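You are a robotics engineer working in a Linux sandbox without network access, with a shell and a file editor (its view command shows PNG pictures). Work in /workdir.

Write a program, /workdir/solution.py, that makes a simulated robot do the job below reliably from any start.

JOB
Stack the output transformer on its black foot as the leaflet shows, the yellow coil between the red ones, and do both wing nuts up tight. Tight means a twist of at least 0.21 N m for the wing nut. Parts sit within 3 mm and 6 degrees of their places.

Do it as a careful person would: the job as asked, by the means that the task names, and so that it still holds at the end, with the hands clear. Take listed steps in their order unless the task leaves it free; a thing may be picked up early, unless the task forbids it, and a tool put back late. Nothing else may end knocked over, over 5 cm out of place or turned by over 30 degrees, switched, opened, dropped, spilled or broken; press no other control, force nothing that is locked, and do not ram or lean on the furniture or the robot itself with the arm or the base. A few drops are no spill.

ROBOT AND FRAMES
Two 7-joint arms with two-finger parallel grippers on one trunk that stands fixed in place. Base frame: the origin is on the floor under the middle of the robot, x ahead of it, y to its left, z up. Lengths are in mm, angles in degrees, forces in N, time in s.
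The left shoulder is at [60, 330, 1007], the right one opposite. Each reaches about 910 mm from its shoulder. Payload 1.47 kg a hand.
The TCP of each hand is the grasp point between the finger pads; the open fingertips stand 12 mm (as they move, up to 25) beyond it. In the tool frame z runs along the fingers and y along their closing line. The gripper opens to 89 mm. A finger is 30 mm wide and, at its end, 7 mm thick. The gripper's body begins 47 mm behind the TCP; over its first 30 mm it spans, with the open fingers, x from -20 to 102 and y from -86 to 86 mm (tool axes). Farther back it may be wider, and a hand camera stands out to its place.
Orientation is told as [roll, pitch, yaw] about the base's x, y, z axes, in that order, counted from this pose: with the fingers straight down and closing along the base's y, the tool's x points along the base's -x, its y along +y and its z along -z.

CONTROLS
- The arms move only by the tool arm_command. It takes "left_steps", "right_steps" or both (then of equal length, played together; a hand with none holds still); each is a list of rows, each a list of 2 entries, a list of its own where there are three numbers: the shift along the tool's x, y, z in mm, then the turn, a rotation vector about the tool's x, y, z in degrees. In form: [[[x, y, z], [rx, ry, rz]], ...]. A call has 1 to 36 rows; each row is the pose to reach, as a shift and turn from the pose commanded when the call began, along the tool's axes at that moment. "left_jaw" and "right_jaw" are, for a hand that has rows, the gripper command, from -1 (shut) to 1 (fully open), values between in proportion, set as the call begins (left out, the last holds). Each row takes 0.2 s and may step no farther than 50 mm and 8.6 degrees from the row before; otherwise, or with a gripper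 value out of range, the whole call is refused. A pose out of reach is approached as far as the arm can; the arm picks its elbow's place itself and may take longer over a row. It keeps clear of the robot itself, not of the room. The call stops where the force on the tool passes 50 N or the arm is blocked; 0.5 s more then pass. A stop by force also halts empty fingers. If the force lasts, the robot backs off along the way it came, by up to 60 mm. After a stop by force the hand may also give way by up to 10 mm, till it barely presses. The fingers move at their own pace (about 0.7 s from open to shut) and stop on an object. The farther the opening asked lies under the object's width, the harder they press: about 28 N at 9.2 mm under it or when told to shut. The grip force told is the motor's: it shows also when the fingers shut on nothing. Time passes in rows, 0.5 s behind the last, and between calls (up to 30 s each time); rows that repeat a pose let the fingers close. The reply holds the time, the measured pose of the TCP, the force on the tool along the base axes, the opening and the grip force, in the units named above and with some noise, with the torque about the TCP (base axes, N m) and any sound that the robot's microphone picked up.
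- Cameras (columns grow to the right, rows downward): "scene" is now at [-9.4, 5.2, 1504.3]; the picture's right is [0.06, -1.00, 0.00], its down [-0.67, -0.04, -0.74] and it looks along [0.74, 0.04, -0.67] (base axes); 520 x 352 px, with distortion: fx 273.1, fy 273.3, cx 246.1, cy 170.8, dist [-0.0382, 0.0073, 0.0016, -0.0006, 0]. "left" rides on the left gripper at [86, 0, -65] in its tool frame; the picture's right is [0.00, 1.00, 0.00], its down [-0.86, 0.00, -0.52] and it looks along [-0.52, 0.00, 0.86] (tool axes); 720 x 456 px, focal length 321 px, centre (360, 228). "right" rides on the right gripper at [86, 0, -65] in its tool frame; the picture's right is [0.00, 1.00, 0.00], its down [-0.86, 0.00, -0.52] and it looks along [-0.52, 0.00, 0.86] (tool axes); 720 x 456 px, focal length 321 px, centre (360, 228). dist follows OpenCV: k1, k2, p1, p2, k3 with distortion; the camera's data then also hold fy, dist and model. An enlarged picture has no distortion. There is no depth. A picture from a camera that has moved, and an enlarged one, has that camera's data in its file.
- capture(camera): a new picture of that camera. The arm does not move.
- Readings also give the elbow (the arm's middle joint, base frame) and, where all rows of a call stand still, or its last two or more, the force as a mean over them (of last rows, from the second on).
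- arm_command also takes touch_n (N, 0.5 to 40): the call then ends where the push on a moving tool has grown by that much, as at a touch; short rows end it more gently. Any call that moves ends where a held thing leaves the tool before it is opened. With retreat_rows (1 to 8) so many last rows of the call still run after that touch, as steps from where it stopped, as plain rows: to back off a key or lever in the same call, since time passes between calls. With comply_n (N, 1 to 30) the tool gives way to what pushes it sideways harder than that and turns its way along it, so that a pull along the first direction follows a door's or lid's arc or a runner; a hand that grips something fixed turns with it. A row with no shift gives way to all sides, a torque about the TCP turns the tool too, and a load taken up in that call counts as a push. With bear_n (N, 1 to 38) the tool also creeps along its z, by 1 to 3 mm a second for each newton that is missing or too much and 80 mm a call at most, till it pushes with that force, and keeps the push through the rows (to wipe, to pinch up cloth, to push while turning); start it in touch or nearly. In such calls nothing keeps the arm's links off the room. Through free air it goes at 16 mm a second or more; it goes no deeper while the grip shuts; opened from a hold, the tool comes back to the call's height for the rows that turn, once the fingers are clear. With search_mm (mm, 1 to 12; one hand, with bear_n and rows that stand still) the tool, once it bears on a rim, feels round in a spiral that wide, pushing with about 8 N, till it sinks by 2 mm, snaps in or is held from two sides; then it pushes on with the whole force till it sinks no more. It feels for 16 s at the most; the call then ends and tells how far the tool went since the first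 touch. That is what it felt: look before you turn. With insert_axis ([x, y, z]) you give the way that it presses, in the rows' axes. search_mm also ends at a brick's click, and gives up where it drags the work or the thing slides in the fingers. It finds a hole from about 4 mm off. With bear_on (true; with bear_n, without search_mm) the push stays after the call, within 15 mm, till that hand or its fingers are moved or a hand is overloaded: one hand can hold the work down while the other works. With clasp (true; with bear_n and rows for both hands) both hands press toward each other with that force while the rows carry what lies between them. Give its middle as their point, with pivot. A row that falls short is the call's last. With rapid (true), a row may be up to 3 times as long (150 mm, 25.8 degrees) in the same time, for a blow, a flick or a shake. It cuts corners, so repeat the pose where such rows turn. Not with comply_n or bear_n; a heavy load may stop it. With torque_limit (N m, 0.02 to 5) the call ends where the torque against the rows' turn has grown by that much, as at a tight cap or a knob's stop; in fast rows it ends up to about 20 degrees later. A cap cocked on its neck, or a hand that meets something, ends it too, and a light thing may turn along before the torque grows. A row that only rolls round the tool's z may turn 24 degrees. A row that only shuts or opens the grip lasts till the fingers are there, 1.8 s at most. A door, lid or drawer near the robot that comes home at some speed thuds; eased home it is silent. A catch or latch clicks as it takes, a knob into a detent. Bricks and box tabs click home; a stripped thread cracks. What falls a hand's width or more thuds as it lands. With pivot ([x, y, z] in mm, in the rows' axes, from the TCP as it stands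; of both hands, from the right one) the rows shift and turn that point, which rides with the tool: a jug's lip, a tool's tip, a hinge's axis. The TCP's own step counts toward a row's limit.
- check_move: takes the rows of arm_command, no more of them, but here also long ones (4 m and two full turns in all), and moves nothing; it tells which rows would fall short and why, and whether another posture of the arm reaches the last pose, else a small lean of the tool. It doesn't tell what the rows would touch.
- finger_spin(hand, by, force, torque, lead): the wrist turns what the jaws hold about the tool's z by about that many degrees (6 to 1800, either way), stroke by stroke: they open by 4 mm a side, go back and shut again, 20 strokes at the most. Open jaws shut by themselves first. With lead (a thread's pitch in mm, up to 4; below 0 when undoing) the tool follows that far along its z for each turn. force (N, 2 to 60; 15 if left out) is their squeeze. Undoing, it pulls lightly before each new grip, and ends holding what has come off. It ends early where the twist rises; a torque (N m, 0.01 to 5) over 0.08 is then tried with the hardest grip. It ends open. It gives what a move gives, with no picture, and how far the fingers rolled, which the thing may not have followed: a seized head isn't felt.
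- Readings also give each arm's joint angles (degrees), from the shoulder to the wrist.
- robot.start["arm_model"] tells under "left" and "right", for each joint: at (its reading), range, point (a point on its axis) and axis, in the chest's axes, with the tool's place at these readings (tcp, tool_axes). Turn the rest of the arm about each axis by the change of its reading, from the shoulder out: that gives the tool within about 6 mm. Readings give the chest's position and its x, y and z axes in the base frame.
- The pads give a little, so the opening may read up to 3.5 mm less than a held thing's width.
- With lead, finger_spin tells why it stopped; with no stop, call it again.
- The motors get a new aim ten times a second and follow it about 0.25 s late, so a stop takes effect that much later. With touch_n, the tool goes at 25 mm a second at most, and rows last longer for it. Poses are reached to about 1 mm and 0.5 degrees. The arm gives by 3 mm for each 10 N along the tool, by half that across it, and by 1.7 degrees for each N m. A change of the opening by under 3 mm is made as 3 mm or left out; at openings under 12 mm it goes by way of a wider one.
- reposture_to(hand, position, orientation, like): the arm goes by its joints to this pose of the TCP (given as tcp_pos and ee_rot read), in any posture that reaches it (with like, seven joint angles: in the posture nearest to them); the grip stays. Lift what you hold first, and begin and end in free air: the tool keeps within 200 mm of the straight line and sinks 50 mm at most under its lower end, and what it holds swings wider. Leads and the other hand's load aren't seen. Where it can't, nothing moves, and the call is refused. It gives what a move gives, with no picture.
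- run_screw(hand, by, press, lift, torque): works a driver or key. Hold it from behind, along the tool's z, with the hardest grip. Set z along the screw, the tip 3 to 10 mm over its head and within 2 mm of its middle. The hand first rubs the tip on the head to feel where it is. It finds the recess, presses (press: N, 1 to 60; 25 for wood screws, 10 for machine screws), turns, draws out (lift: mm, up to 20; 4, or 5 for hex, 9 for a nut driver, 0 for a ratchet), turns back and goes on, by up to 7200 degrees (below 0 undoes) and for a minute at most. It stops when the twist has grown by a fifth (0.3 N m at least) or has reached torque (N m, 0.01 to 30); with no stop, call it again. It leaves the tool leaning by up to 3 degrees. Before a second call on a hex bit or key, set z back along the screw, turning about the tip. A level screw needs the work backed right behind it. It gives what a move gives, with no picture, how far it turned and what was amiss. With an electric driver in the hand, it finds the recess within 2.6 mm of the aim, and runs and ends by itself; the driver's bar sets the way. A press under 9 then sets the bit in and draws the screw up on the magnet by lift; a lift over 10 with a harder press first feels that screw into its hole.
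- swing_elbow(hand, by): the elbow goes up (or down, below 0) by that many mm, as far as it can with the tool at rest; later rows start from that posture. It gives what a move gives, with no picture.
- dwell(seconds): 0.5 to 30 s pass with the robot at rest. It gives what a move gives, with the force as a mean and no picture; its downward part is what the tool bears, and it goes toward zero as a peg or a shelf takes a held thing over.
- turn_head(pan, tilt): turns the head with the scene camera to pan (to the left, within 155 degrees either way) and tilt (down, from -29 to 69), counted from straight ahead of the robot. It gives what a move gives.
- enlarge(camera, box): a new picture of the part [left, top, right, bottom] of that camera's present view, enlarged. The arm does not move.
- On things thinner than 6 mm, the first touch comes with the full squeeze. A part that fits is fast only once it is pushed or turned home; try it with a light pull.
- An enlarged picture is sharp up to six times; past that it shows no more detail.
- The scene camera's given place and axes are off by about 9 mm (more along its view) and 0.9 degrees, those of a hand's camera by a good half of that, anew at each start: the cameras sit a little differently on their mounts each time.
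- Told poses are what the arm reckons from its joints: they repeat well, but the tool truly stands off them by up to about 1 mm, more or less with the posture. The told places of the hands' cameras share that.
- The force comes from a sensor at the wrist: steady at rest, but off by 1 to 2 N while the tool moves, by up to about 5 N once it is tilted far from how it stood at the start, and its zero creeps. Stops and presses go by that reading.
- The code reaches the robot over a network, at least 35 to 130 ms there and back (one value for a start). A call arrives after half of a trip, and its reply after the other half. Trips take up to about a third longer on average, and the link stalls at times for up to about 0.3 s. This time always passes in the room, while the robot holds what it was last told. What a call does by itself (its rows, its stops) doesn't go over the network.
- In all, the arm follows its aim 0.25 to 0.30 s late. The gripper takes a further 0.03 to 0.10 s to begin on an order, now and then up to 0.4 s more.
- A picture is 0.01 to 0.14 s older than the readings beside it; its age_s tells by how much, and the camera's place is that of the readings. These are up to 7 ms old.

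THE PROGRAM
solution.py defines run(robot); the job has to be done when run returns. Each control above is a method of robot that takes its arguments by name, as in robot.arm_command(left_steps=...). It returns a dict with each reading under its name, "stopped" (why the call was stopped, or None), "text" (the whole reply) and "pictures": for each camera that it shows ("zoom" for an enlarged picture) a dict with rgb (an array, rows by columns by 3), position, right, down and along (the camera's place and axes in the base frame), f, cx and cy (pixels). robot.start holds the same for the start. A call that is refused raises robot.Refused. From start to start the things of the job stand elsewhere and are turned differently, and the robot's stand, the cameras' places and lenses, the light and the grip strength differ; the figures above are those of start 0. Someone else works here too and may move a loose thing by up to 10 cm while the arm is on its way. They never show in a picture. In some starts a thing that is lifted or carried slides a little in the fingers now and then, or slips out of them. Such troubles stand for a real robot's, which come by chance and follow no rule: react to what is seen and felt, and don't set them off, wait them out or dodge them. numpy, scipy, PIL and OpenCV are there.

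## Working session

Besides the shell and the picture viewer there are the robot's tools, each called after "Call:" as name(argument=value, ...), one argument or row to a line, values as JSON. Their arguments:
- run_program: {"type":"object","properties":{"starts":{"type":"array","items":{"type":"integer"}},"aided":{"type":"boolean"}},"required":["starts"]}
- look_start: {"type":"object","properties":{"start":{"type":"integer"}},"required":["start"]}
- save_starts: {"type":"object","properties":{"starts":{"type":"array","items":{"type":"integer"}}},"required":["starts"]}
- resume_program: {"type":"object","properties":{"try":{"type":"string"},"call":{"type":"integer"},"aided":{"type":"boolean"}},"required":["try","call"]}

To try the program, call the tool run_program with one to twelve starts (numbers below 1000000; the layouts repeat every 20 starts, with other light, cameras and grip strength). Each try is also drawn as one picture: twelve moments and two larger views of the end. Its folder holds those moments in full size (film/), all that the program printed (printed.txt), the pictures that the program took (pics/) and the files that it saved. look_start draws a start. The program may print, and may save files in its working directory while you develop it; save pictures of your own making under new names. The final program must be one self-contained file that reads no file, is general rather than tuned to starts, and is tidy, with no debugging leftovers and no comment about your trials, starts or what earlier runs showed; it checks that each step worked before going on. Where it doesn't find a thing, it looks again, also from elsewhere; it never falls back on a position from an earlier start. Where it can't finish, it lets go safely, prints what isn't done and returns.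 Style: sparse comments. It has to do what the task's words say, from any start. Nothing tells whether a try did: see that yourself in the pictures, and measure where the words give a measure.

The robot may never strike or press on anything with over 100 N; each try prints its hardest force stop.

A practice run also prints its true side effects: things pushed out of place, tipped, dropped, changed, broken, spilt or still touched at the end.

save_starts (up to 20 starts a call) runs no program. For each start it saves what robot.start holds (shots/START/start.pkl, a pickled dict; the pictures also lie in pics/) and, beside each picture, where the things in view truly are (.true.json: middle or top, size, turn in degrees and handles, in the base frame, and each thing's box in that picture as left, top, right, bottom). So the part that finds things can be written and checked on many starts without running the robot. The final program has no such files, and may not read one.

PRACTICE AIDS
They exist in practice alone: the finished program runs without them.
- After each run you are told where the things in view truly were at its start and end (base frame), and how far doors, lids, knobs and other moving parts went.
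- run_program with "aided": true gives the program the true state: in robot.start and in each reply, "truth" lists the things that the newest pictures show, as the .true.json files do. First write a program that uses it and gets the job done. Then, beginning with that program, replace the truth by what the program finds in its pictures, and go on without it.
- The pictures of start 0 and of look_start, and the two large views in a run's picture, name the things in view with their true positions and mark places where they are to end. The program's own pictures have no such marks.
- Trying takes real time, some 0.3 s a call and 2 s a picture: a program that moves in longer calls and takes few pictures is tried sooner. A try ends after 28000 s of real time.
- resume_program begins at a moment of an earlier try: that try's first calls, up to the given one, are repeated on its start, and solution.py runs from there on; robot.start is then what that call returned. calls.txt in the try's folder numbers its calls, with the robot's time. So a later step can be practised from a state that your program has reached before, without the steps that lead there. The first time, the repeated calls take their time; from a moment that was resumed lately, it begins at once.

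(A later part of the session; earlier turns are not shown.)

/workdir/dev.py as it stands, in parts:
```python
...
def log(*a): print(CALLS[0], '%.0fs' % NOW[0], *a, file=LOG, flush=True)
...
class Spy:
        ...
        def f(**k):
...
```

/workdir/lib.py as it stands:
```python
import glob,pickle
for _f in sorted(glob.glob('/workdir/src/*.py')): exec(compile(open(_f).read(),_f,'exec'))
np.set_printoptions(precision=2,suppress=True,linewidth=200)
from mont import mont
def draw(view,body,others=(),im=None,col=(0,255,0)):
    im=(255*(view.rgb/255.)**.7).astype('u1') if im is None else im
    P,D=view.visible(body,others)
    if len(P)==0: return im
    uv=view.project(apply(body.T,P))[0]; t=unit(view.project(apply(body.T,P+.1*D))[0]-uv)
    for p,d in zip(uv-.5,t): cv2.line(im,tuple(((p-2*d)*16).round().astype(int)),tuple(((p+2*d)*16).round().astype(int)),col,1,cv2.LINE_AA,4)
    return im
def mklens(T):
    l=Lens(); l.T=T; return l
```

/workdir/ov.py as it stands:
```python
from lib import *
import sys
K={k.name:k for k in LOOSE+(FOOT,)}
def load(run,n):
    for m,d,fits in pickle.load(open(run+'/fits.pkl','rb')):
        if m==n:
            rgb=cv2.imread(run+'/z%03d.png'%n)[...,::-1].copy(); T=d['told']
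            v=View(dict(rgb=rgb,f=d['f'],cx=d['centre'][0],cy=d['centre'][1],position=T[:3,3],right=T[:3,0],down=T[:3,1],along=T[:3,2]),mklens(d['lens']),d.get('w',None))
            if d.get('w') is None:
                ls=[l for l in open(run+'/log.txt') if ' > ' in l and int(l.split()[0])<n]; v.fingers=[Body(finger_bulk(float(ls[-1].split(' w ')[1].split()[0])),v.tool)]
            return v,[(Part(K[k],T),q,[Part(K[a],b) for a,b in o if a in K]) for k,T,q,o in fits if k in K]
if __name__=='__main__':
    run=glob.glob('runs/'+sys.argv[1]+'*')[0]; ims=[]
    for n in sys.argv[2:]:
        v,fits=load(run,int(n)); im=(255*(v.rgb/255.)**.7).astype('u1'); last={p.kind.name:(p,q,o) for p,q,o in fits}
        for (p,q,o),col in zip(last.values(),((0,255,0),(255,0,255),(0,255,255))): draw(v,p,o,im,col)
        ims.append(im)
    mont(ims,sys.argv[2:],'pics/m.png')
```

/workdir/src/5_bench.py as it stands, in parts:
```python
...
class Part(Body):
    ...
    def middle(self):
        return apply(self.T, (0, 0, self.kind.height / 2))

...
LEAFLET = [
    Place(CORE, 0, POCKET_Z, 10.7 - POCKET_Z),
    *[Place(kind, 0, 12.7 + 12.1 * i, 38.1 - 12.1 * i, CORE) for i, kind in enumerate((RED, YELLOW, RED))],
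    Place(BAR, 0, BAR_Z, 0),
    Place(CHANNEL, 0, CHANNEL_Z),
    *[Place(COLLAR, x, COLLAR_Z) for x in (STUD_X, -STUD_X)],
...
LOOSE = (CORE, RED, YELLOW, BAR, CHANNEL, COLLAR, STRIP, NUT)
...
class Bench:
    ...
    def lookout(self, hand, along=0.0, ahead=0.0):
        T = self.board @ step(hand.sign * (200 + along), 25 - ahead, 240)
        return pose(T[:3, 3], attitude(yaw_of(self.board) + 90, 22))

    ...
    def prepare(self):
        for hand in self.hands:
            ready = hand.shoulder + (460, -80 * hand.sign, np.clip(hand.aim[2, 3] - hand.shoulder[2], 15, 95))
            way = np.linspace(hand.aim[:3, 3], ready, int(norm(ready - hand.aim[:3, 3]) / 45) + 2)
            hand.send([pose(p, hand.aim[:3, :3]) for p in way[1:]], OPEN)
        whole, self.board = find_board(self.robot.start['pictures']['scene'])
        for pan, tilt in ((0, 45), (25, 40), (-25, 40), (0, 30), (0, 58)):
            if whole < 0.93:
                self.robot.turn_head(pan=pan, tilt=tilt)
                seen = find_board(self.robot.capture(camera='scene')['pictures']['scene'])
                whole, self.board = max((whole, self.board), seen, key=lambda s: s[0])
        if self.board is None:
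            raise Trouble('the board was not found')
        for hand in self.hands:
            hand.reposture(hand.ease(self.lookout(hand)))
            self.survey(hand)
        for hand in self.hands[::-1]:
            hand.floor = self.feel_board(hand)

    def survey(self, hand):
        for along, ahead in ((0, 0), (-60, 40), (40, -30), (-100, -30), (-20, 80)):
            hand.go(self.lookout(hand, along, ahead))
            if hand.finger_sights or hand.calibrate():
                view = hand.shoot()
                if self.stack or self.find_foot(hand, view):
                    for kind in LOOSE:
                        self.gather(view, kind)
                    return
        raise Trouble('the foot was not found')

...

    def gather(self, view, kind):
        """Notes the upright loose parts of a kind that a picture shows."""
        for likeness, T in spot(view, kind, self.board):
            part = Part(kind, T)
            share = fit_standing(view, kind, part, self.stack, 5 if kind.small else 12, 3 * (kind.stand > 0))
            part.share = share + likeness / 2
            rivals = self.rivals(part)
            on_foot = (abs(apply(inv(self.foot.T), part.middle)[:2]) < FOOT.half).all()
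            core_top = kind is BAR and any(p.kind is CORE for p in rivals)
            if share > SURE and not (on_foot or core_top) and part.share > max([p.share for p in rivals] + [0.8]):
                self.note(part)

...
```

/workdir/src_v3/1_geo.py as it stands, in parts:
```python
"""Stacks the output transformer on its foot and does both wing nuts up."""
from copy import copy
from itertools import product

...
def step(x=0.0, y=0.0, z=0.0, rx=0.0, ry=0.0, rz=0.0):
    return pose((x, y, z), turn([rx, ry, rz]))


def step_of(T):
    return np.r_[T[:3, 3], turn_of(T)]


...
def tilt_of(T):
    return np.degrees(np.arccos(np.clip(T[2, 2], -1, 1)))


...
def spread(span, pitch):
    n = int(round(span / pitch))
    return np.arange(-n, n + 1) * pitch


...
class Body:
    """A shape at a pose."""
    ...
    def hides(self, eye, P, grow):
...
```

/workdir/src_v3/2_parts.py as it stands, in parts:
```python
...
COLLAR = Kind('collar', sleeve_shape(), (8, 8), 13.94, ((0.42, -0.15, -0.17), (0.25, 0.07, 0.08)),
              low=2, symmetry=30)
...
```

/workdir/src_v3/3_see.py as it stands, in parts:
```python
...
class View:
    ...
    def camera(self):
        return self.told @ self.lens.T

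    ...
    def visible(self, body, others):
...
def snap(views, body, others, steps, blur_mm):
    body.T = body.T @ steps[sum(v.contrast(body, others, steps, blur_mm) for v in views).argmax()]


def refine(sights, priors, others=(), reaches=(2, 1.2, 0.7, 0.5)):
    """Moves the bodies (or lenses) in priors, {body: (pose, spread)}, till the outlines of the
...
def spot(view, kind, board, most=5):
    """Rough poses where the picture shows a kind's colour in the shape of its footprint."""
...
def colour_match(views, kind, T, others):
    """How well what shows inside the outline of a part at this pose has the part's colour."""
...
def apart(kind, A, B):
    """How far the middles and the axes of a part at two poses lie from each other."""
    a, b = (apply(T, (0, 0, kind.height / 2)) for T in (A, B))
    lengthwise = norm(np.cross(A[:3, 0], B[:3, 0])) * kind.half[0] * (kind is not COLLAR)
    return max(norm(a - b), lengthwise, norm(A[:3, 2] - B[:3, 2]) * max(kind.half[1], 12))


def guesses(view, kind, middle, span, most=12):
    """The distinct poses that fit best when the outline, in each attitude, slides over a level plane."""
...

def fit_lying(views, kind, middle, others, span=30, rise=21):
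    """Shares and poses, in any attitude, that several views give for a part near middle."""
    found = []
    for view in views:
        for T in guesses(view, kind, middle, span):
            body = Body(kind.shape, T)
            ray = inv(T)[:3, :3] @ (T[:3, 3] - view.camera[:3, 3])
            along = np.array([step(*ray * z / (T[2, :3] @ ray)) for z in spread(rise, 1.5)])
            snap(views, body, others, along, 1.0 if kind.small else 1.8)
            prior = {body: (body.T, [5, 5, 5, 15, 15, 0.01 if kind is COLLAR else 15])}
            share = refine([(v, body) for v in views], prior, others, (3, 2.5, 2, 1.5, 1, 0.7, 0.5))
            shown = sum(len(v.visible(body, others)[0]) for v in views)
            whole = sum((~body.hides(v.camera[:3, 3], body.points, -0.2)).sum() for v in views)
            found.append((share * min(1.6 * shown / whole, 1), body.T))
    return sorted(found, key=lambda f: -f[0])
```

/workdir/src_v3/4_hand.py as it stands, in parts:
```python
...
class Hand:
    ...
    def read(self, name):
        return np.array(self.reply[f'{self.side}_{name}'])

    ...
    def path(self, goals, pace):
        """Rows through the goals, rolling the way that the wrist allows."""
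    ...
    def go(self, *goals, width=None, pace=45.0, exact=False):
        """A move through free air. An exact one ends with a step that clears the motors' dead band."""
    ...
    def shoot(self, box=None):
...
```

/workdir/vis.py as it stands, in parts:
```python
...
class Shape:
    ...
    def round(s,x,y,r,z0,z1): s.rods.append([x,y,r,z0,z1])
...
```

View /workdir/pics/m.png

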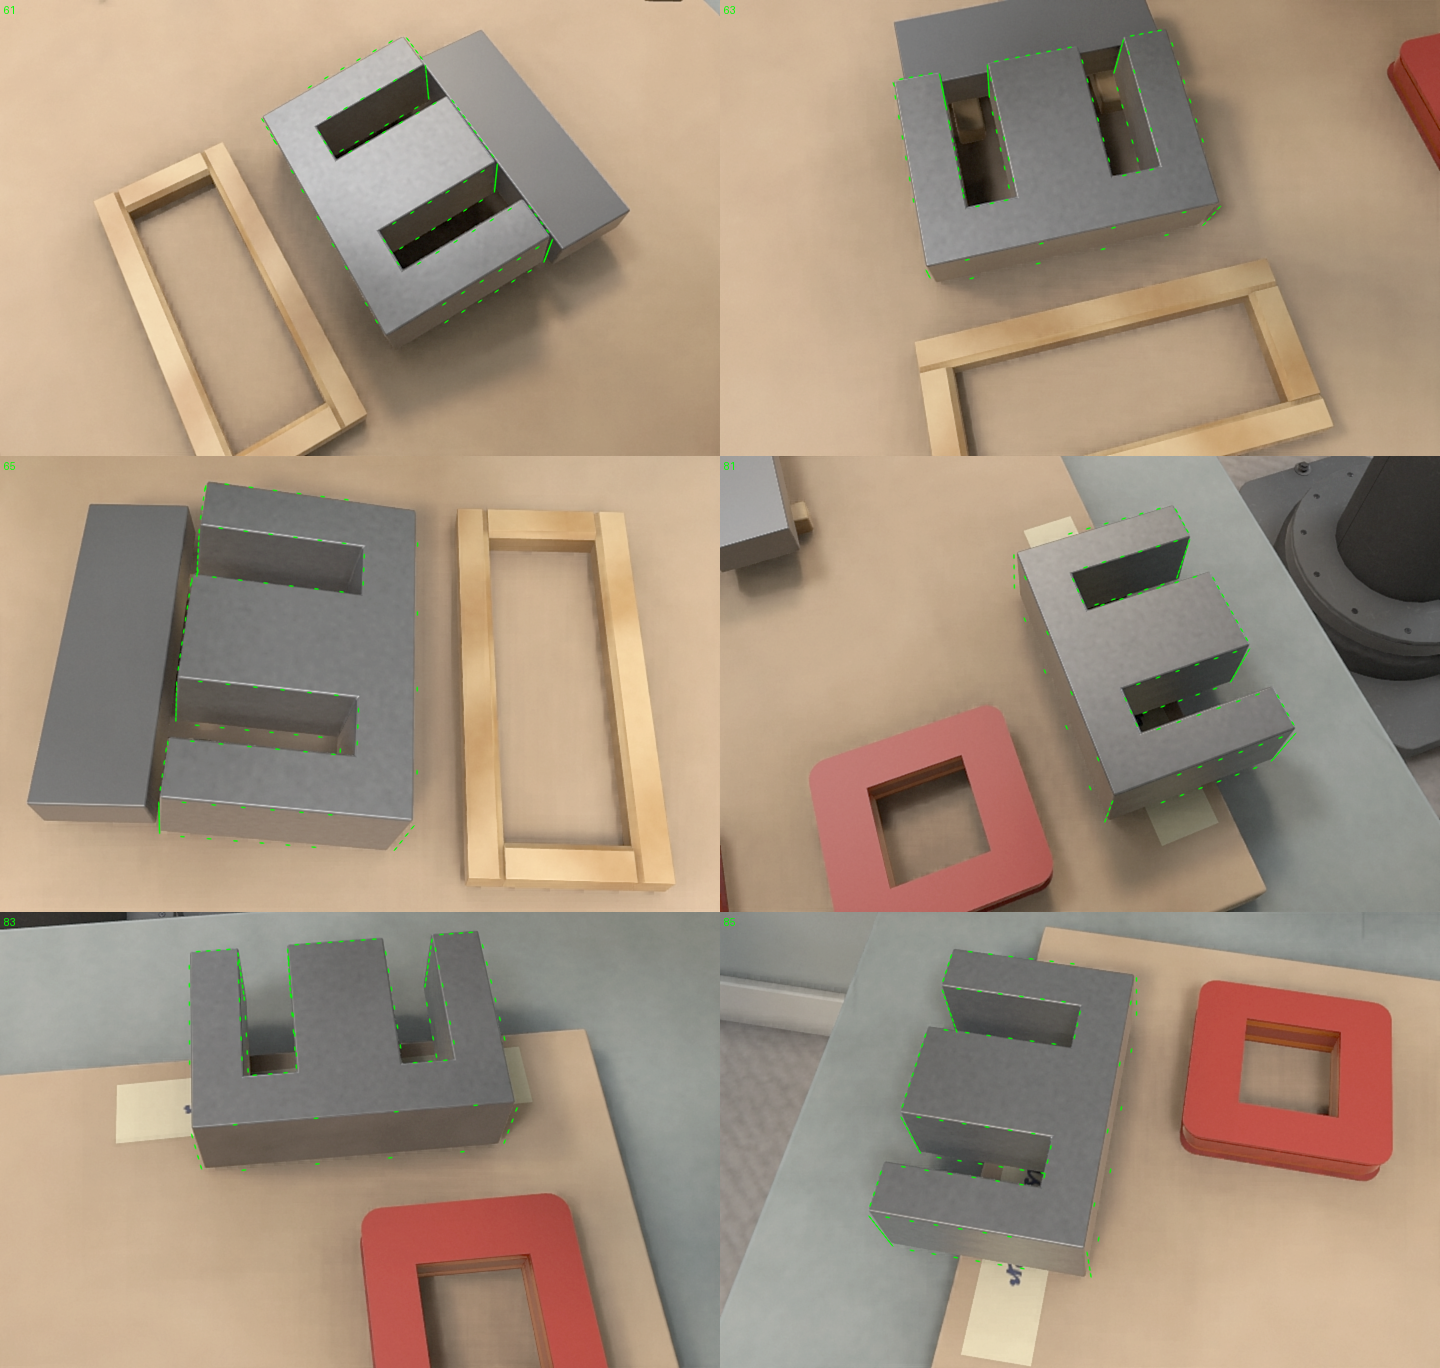

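```bash
cd /workdir && cat > t11.py <<'E'
from ov import *
import re,os
def polish(views,kind,T,others,sd,reaches):
    out=[]
    for v in views:
        b=Body(kind.shape,T); s=list(sd); s[5]=0.01 if kind is COLLAR else s[5]
        out.append(refine([(v,b)],{b:(T,s)},others,reaches))
    return np.mean(out)
rows=[]
for run in sorted(glob.glob('runs/0*')):
    if int(run[5:8])<26 or not os.path.exists(run+'/fits.pkl') or not os.path.exists(run+'/log.txt'): continue
    L=open(run+'/log.txt').read().split('\n')
    for i,l in enumerate(L):
        if ' lying ' in l:
            ns=eval(l[l.rindex('['):]); ok='None' not in L[i+1]
            try: vs=[load(run,n) for n in ns]
            except Exception as e: continue
            if None in vs: continue
            p,q,o=vs[0][1][-1]; views=[v for v,_ in vs]; b=Body(p.shape,p.T)
            shown=sum(len(v.visible(b,o)[0]) for v in views); whole=sum((~b.hides(v.camera[:3,3],b.points,-0.2)).sum() for v in views); f=min(1.6*shown/whole,1)
            r=[f*polish(views,p.kind,p.T,o,sd,re_) for sd,re_ in (([1,1,1,1,1,1],(1.5,1,0.7,0.5)),([1,1,2,1.5,1.5,1.5],(2,1.5,1,0.7,0.5)))]
            rows.append((run[5:],ns[0],p.kind.name,ok,q,*r,colour_match(views,p.kind,p.T,o)))
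pickle.dump(rows,open('t11.pkl','wb'))
print(len(rows))
print('accepted, lowest'); 
for r in sorted([r for r in rows if r[3]],key=lambda r:r[5])[:10]: print('  %s %d %s %s %.2f %.2f %.2f col %.2f'%r)
print('rejected, highest')
for r in sorted([r for r in rows if not r[3]],key=lambda r:-r[5])[:26]: print('  %s %d %s %s %.2f %.2f %.2f col %.2f'%r)
E
time python3 t11.py
```

```text
193
accepted, lowest
  049_start79 124 red coil True 0.62 0.55 0.54 col 0.75
  028_start39 65 red coil True 0.67 0.68 0.65 col 0.85
  026_start32 387 wing nut True 0.70 0.72 0.83 col 0.93
  052_start87 61 core True 0.53 0.73 0.74 col 0.81
  026_start29 233 strip True 0.66 0.77 0.78 col 0.93
  026_start32 351 strip True 0.80 0.81 0.81 col 0.89
  026_start29 251 strip True 0.76 0.81 0.80 col 0.91
  028_start43 148 bar True 0.77 0.82 0.82 col 0.92
  027_start34 56 core True 0.70 0.83 0.84 col 0.68
  052_start91 57 core True 0.52 0.83 0.87 col 0.63
rejected, highest
  052_start87 41 core False 0.49 0.72 0.73 col 0.81
  049_start79 146 red coil False 0.51 0.72 0.80 col 0.01
  028_start39 59 red coil False 0.66 0.64 0.82 col 0.02
  049_start79 140 red coil False 0.50 0.60 0.60 col 0.02
  052_start87 81 core False 0.44 0.58 0.59 col 0.81
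  035_start50 384 wing nut False 0.53 0.55 0.53 col 0.26
  052_start87 47 core False 0.43 0.49 0.52 col 0.80
  049_start79 152 red coil False 0.47 0.49 0.49 col 0.08
  049_start79 116 red coil False 0.42 0.48 0.56 col 0.02
  039_start51 194 wing nut False 0.47 0.47 0.47 col 0.03
  049_start79 110 red coil False 0.38 0.46 0.46 col 0.04
  035_start50 271 wing nut False 0.47 0.46 0.41 col 0.12
  028_start50 195 wing nut False 0.41 0.44 0.44 col 0.04
  035_start50 254 wing nut False 0.43 0.44 0.42 col 0.18
  049_start79 104 red coil False 0.59 0.44 0.48 col 0.08
  052_start87 175 core False 0.38 0.43 0.45 col 0.69
  052_start87 319 core False 0.41 0.43 0.42 col 0.75
  052_start87 256 core False 0.35 0.43 0.45 col 0.68
  035_start50 260 wing nut False 0.38 0.42 0.45 col 0.20
  035_start50 372 wing nut False 0.43 0.42 0.45 col 0.17
  052_start87 269 core False 0.35 0.41 0.41 col 0.92
  027_start33 261 wing nut False 0.39 0.41 0.41 col 0.42
  052_start87 281 core False 0.40 0.40 0.39 col 0.81
  027_start33 255 wing nut False 0.40 0.40 0.42 col 0.49
  052_start87 150 core False 0.33 0.39 0.38 col 0.74
  052_start87 181 core False 0.38 0.39 0.39 col 0.70
real	0m37.228s
user	0m35.310s
sys	0m2.107s
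```

```bash
cd /workdir && python3 - <<'E'
p='src/3_see.py'; s=open(p).read()
old=s[s.index('def fit_lying('):]
new='''def fit_lying(views, kind, middle, others, span=30, rise=21):
    """Shares and poses, in any attitude, that several views give for a part near middle.
    The views need not agree to the last millimetre, so each one scores a pose for itself."""
    found, free = [], np.array([1, 1, 1, 1, 1, 0.002 if kind is COLLAR else 1])
    for view in views:
        for T in guesses(view, kind, middle, span):
            body = Body(kind.shape, T)
            ray = inv(T)[:3, :3] @ (T[:3, 3] - view.camera[:3, 3])
            along = np.array([step(*ray * z / (T[2, :3] @ ray)) for z in spread(rise, 1.5)])
            snap(views, body, others, along, 1.0 if kind.small else 1.8)
            prior = {body: (body.T, free * (5, 5, 5, 15, 15, 15))}
            refine([(v, body) for v in views], prior, others, (3, 2.5, 2, 1.5, 1, 0.7, 0.5))
            alone = [(v, copy(body)) for v in views]
            share = np.mean([refine([(v, b)], {b: (body.T, free)}, others, (1.5, 1, 0.7, 0.5)) for v, b in alone])
            shown = sum(len(v.visible(body, others)[0]) for v in views)
            whole = sum((~body.hides(v.camera[:3, 3], body.points, -0.2)).sum() for v in views)
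            found.append((share * min(1.6 * shown / whole, 1), body.T))
    return sorted(found, key=lambda f: -f[0])


'''
open(p,'w').write(s.replace(old,new))
E
cat > t12.py <<'E'
from ov import *
import re,os,sys,time
rows=pickle.load(open('t11.pkl','rb')); k=int(sys.argv[1])
sel=[r for r in rows if r[3] or r[5]>0.39 and r[7]>0.3][k::2]
for r in sel:
    run='runs/'+r[0]; l=[l for l in open(run+'/log.txt') if ' lying ' in l and '[%d,'%r[1] in l][0]
    ns=eval(l[l.rindex('['):]); mid=np.array(l[l.index('[')+1:l.index(']')].split(),float)
    vs=[load(run,n) for n in ns]; p,q,o=vs[0][1][-1]; views=[v for v,_ in vs]; t=time.time()
    F=fit_lying(views,p.kind,mid,o); nxt=[f[0] for f in F if apart(p.kind,f[1],F[0][1])>4][:1]
    d=apart(p.kind,F[0][1],p.T)
    if d>1.5 or not r[3] or F[0][0]<0.7 or nxt and F[0][0]-nxt[0]<0.12: print(r[0],r[1],r[2],r[3],'old %.2f new %.2f next %s moved %.1f tilt %.0f/%.0f %.0fs'%(q,F[0][0],np.round(nxt,2),d,tilt_of(p.T),tilt_of(F[0][1]),time.time()-t),flush=True)
print('done',len(sel))
E
(OMP_NUM_THREADS=1 python3 t12.py 0 > t12a.txt 2>&1 & OMP_NUM_THREADS=1 python3 t12.py 1 > t12b.txt 2>&1; wait); cat t12a.txt t12b.txt
grep -h 'BUILD 0' runs/0{27,28,39,47,49,52}*/log.txt | python3 -c "
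import sys,collections
c=collections.Counter(); n=0
for l in sys.stdin:
    w=[x[:3] for x in l.split()[5:]]; n+=1
    for k,m in dict(cor=1,red=2,yel=1,bar=1,cha=1,col=2,str=1,win=2).items():
        if w.count(k)!=m: c[k,w.count(k)-m]+=1
print(n,dict(c))"
```

```text
026_start32 281 collar True old 0.96 new 0.99 next [0.99] moved 0.0 tilt 90/90 3s
027_start33 255 wing nut False old 0.40 new 0.43 next [0.39] moved 0.3 tilt 113/113 6s
052_start87 41 core False old 0.49 new 0.74 next [0.59] moved 0.1 tilt 80/80 6s
052_start87 175 core False old 0.38 new 0.34 next [0.34] moved 38.0 tilt 112/91 6s
052_start87 269 core False old 0.35 new 0.41 next [0.41] moved 0.4 tilt 109/109 6s
052_start87 319 core False old 0.41 new 0.42 next [0.42] moved 50.1 tilt 85/17 6s
done 52
027_start33 261 wing nut False old 0.39 new 0.40 next [0.38] moved 0.2 tilt 68/68 6s
028_start39 65 red coil True old 0.67 new 0.65 next [0.63] moved 1.5 tilt 106/106 4s
049_start79 124 red coil True old 0.62 new 0.96 next [0.56] moved 42.1 tilt 103/1 4s
052_start87 47 core False old 0.43 new 0.49 next [0.49] moved 0.0 tilt 78/78 6s
052_start87 81 core False old 0.44 new 0.59 next [0.45] moved 1.7 tilt 92/91 6s
052_start87 256 core False old 0.35 new 0.43 next [0.34] moved 0.2 tilt 1/1 6s
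052_start87 281 core False old 0.40 new 0.43 next [0.39] moved 44.4 tilt 56/3 6s
done 51
41 {('win', -1): 8, ('cor', -1): 2, ('red', -1): 4, ('col', 1): 1, ('win', -2): 1, ('cha', 1): 1, ('col', -1): 1}
```

```bash
cd /workdir && python3 - <<'E'
p='src/5_bench.py'; s=open(p).read()
def rep(old,new):
    global s
    assert s.count(old)==1,(old,s.count(old)); s=s.replace(old,new)
rep('''            self.survey(hand)
        for hand in self.hands[::-1]:
''','''            self.survey(hand)
        for shift, hand in product(((110, 0), (20, -60)), self.hands[::-1]):
            if Counter(p.kind for p in LEAFLET) - Counter(p.kind for p in self.loose):
                hand.go(self.lookout(hand, *shift))
                self.gather(hand.shoot())
        for hand in self.hands[::-1]:
''')
rep('''                    for kind in LOOSE:
                        self.gather(view, kind)
                    return
''','''                    return self.gather(view)
''')
rep('''    def gather(self, view, kind):
        """Notes the upright loose parts of a kind that a picture shows."""
        for likeness, T in spot(view, kind, self.board):
''','''    def gather(self, view):
        """Notes the upright loose parts that a picture shows."""
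        for kind, (likeness, T) in [(kind, found) for kind in LOOSE for found in spot(view, kind, self.board)]:
''')
open(p,'w').write(s)
p='src/1_geo.py'; s=open(p).read()
rep('from copy import copy\n','from collections import Counter\nfrom copy import copy\n'); open(p,'w').write(s)
E
awk '$1>=29 && $1<=46' runs/052_start91/log.txt | cut -c1-200; python3 ov.py 052_start91 35 41 46
```

```text
30 53s    > l 8 {'left_jaw': 1.0} [675.4, -48.1, 909.2] [5.6, 0.7, -129.7] F [0.1, -0.2, 0.4] Tz 0.0 w 88.8 
31 53s      fit foot [699.1 -48.1 755.4 y90.3 t0.0] 0.65 z029
31 53s      fit foot [699.1 -48.1 755.4 y90.3 t0.0] 0.56 z029
32 58s    > l 21 {'left_jaw': 1.0} [757.1, 174.9, 859.5] [0.0, 14.1, 90.2] F [0.1, -0.3, 0.0] Tz -0.01 w 88.8 
33 58s      fit core [757.4 170.6 755.6 y90.2 t0.0] 0.88 z033
33 58s   pinch [757.4 172.6 798.6 y90.2 t14.0] [25.4 14.  34.8]
34 60s    > l 4 {'left_jaw': -0.11} [754.5, 172.3, 836.7] [-0.1, 14.1, 89.9] F [0.1, -0.6, -0.1] Tz -0.01 w 39.1 
35 63s    > l 11 {'touch_n': 6} [754.8, 173.0, 800.3] [-0.1, 14.1, 90.4] F [0.0, -0.6, 0.4] Tz -0.01 w 39.1 
36 64s    > l 1 {'left_jaw': -1.0} [755.5, 172.9, 800.7] [-0.2, 14.1, 90.4] F [2.5, -0.5, 0.6] Tz 0.01 w 24.8 
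37 65s    > l 4  [755.0, 172.9, 800.7] [-0.1, 14.1, 90.3] F [5.1, -1.2, -5.7] Tz -0.07 w 24.8 
38 70s    > l 22  [697.2, -45.4, 836.4] [-0.1, 14.1, 90.3] F [0.0, -0.2, -5.9] Tz 0.0 w 24.8 
39 70s      fit core [699.9 -48.0 791.3 y90.2 t0.3] 0.63 z039
39 70s      fit core [700.0 -33.2 782.2 y90.6 t10.3] 0.26 z039
39 70s      fit foot [698.1 -48.4 755.4 y90.3 t0.0] 0.46 z039
39 70s   held [  9.87  -1.61 -43.31  -0.13 -14.13  -0.18]
40 72s    > l 4  [693.6, -48.3, 835.4] [0.5, 14.2, 90.5] F [0.2, -0.2, -5.1] Tz -0.02 w 24.8 
41 72s      fit core [697.6 -50.6 790.1 y90.2 t0.3] 0.54 z041
41 72s      fit core [697.5 -35.4 781.0 y90.2 t10.9] 0.22 z041
41 72s      fit foot [697.8 -48.8 755.4 y90.2 t0.0] 0.74 z041
41 72s   held [ 10.16  -3.46 -43.43  -0.14 -14.28  -0.19]
42 73s    > l 4  [691.7, -48.2, 816.0] [-0.1, 14.0, 90.4] F [-0.1, -0.2, -5.6] Tz 0.0 w 24.8 
43 75s    > l 11 {'touch_n': 5.0} [691.8, -47.8, 813.6] [0.3, 14.2, 90.4] F [0.0, 0.5, -3.8] Tz -0.02 w 24.8 stopped in row 6 (left hand): the force on the tool changed by as much as was asked; the co
44 77s    > l 6  [691.7, -47.7, 835.2] [0.1, 14.3, 90.4] F [0.4, -0.5, -5.7] Tz -0.02 w 24.8 
45 78s    > l 4  [691.6, -48.1, 835.1] [0.2, 14.2, 90.4] F [0.1, -0.4, -5.4] Tz -0.01 w 24.8 
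46 78s      fit core [697.7 -49.1 789.7 y90.0 t0.1] 0.06 z046
46 78s      fit core [697.6 -31.1 778.6 y90.3 t14.1] 0.26 z046
46 78s TROUBLE in sight_held the core was not seen in the hand
46 78s   NOTE PUT
46 78s   put [589.3 98.6 800.0 y-179.7 t14.3] [590.1 101.9 755.4 y-179.8 t0.0]Traceback (most recent call last):
  File "/workdir/ov.py", line 15, in <module>
    v,fits=load(run,int(n)); im=(255*(v.rgb/255.)**.7).astype('u1'); last={p.kind.name:(p,q,o) for p,q,o in fits}
    ^^^^^^
TypeError: cannot unpack non-iterable NoneType object
```

```bash
cd /workdir && python3 ov.py 052_start91 29 39 41 46; grep -h -A0 'held \[' runs/052*/log.txt runs/039*/log.txt | awk '{gsub(/[\[\]]/," "); if ($6<-38) print $5}' | sort -n | tr '\n' ' '; python3 - <<'E'
from ov import *
for r in ('052_start91','052_start87','052_start88','052_start92','049_start80'):
    for m,d,f in pickle.load(open('runs/'+r+'/fits.pkl','rb')):
        if 25<m<45 and f and f[0][0]=='core': print(r,m,step_of(d['lens'])); break
E
```

```text
-3.46 -2.54 -1.61 -1.47 -0.99 -0.91 -0.78 -0.54 -0.54 -0.53 -0.53 -0.43 -0.4 -0.36 -0.34 -0.3 -0.26 -0.26 -0.21 -0.12 -0.09 -0.09 -0.05 -0.05 -0.03 -0.01                                                                                                                                                                                                                              0. 052_start91 33 [-0.28  5.71 -7.29 -0.4   0.49  0.08]
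052_start87 29 [  0.43   2.82 -12.26  -0.16   0.24  -0.34]
052_start88 29 [ 0.79 -0.49  4.56  0.2   0.1  -0.15]
052_start92 29 [-1.55  1.75  1.92 -0.12 -0.27 -0.14]
049_start80 31 [ 2.42  1.05  8.07 -0.19  0.16  0.11]
```

View /workdir/pics/m.png

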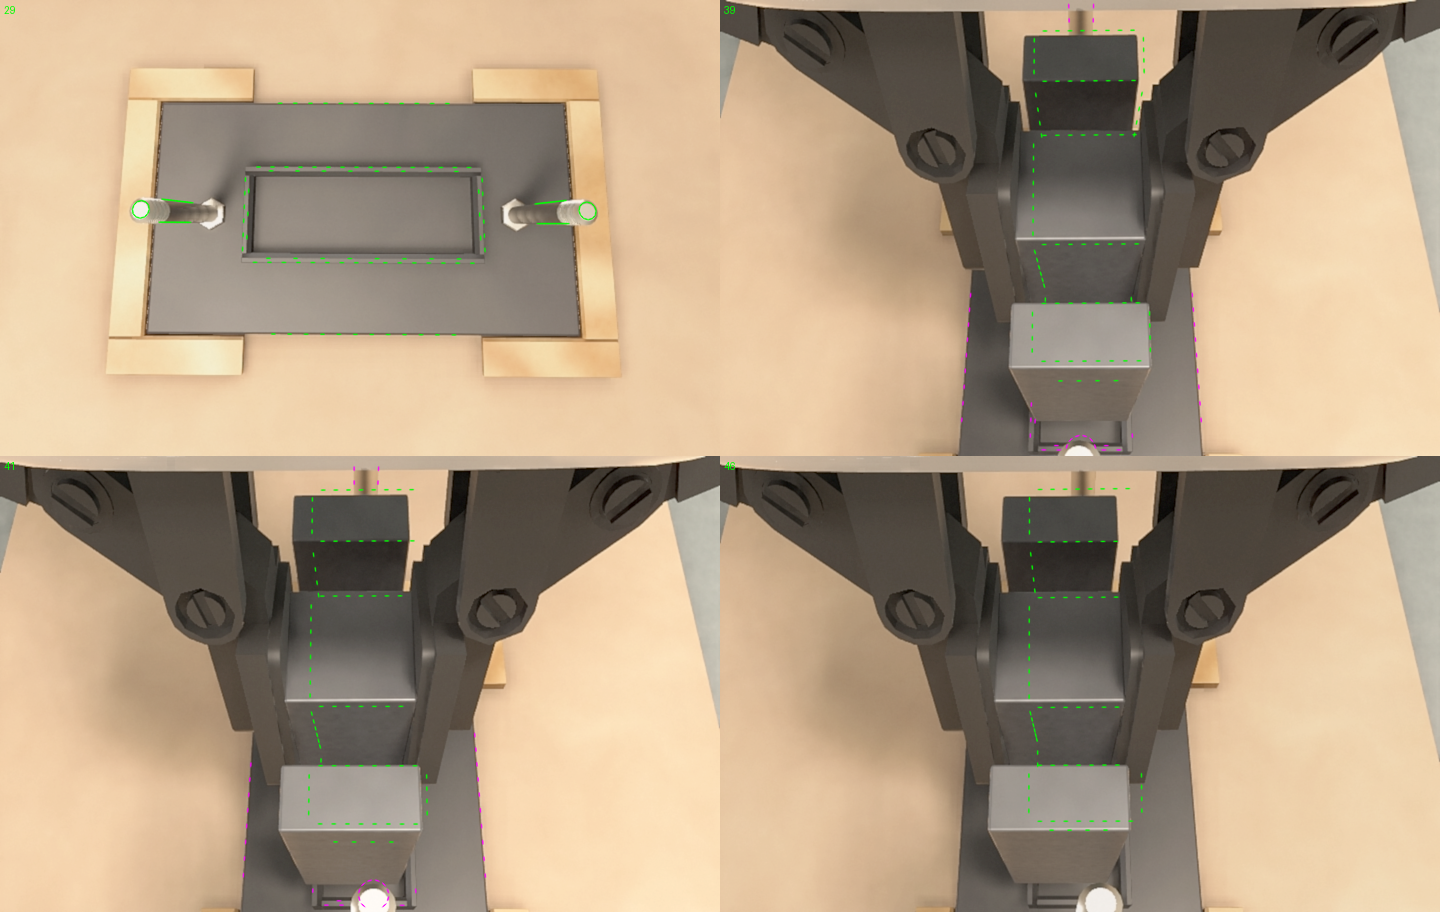

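```bash
cd /workdir && cat mont.py | head -20; python3 - <<'E'
import glob,re,numpy as np,collections
D=collections.defaultdict(list)
for f in sorted(glob.glob('runs/0*/log.txt')):
    if int(f[5:8]) not in (27,28,39,47,49,52): continue
    first=False
    for l in open(f):
        if 'BUILD' in l: k=l.split()[4]
        if ' pinch ' in l: first=True
        if ' held [' in l:
            v=np.array(l[l.index('[')+1:l.index(']')].split(),float); D[k,first].append(v); first=False
for (k,first),v in sorted(D.items()):
    v=np.array(v); print('%-8s %d n=%3d'%(k,first,len(v)),'y',np.percentile(v[:,1],[0,10,50,90,100]).round(2),'rx',np.percentile(v[:,3],[0,10,50,90,100]).round(2),'rz',np.percentile(v[:,5],[0,10,50,90,100]).round(2))
E
```

```text
import pickle,sys,numpy as np
from PIL import Image, ImageDraw
def mont(ims,names,out,cols=2,flip=True,size=(720,456)):
    rows=(len(ims)+cols-1)//cols
    W=Image.new('RGB',(size[0]*cols,size[1]*rows))
    for i,(im,n) in enumerate(zip(ims,names)):
        im=Image.fromarray(np.ascontiguousarray(im[::-1,::-1]) if flip else im)
        if im.size[0]>size[0] or im.size[1]>size[1]: im.thumbnail(size)
        ImageDraw.Draw(im).text((4,4),n,fill=(0,255,0))
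        W.paste(im,(size[0]*(i%cols),size[1]*(i//cols)))
    W.save(out)
if __name__=='__main__':
    S=pickle.load(open(sys.argv[1],'rb'))
    ns=sys.argv[3:]
    mont([S[n]['rgb'] for n in ns],ns,sys.argv[2])
bar      0 n=  6 y [-0.16 -0.12 -0.02  0.09  0.11] rx [-0.35 -0.32 -0.08  0.06  0.14] rz [-0.44 -0.33 -0.2   0.12  0.14]
bar      1 n= 40 y [-0.35 -0.06  0.01  0.11  0.16] rx [-0.24 -0.12 -0.    0.08  0.13] rz [-0.41 -0.25 -0.12  0.04  0.29]
channel  0 n=  3 y [-0.08 -0.07 -0.03  0.    0.01] rx [-0.06 -0.04  0.02  0.04  0.05] rz [-0.04 -0.02  0.06  0.13  0.15]
channel  1 n= 40 y [-0.07 -0.01  0.06  0.15  0.24] rx [-0.11 -0.04  0.02  0.12  0.27] rz [-0.23 -0.13  0.03  0.12  0.2 ]
collar   1 n= 76 y [-0.26 -0.06  0.02  0.1   0.22] rx [-0.22 -0.14  0.02  0.18  0.29] rz [-0.15 -0.07  0.02  0.09  0.17]
core     0 n= 11 y [-3.46 -2.54 -0.53 -0.05  0.41] rx [-0.85 -0.69 -0.14  0.02  0.4 ] rz [-0.71 -0.7  -0.13  0.06  0.22]
core     1 n= 41 y [-1.61 -0.53 -0.18 -0.01  0.27] rx [-0.52 -0.34 -0.15  0.04  0.22] rz [-0.54 -0.28 -0.06  0.16  0.44]
red      0 n=  9 y [-0.23 -0.13 -0.04 -0.01  0.  ] rx [-0.17 -0.11 -0.05  0.1   0.16] rz [-0.14 -0.12 -0.07  0.07  0.15]
red      1 n= 80 y [-0.53 -0.13 -0.05  0.01  1.22] rx [-0.32 -0.13 -0.04  0.09  0.19] rz [-0.35 -0.23 -0.06  0.09  0.16]
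strip    1 n= 38 y [-0.11 -0.05  0.02  0.08  0.15] rx [-0.27 -0.23 -0.18 -0.08 -0.02] rz [-0.34 -0.16 -0.02  0.1   0.2 ]
wing     0 n=  1 y [-0.13 -0.13 -0.13 -0.13 -0.13] rx [-0.31 -0.31 -0.31 -0.31 -0.31] rz [0.52 0.52 0.52 0.52 0.52]
wing     1 n= 76 y [-0.18 -0.06  0.01  0.08  0.15] rx [-0.28 -0.18 -0.06  0.04  0.17] rz [-0.44  0.1   0.56  0.95  1.3 ]
yellow   0 n=  3 y [-0.04 -0.04 -0.03 -0.02 -0.02] rx [-0.01 -0.01 -0.01  0.17  0.22] rz [-0.66 -0.57 -0.2  -0.16 -0.15]
yellow   1 n= 40 y [-0.11 -0.08 -0.02  0.06  0.38] rx [-0.05  0.04  0.23  0.34  0.55] rz [-0.82 -0.71 -0.52  0.09  0.35]
```

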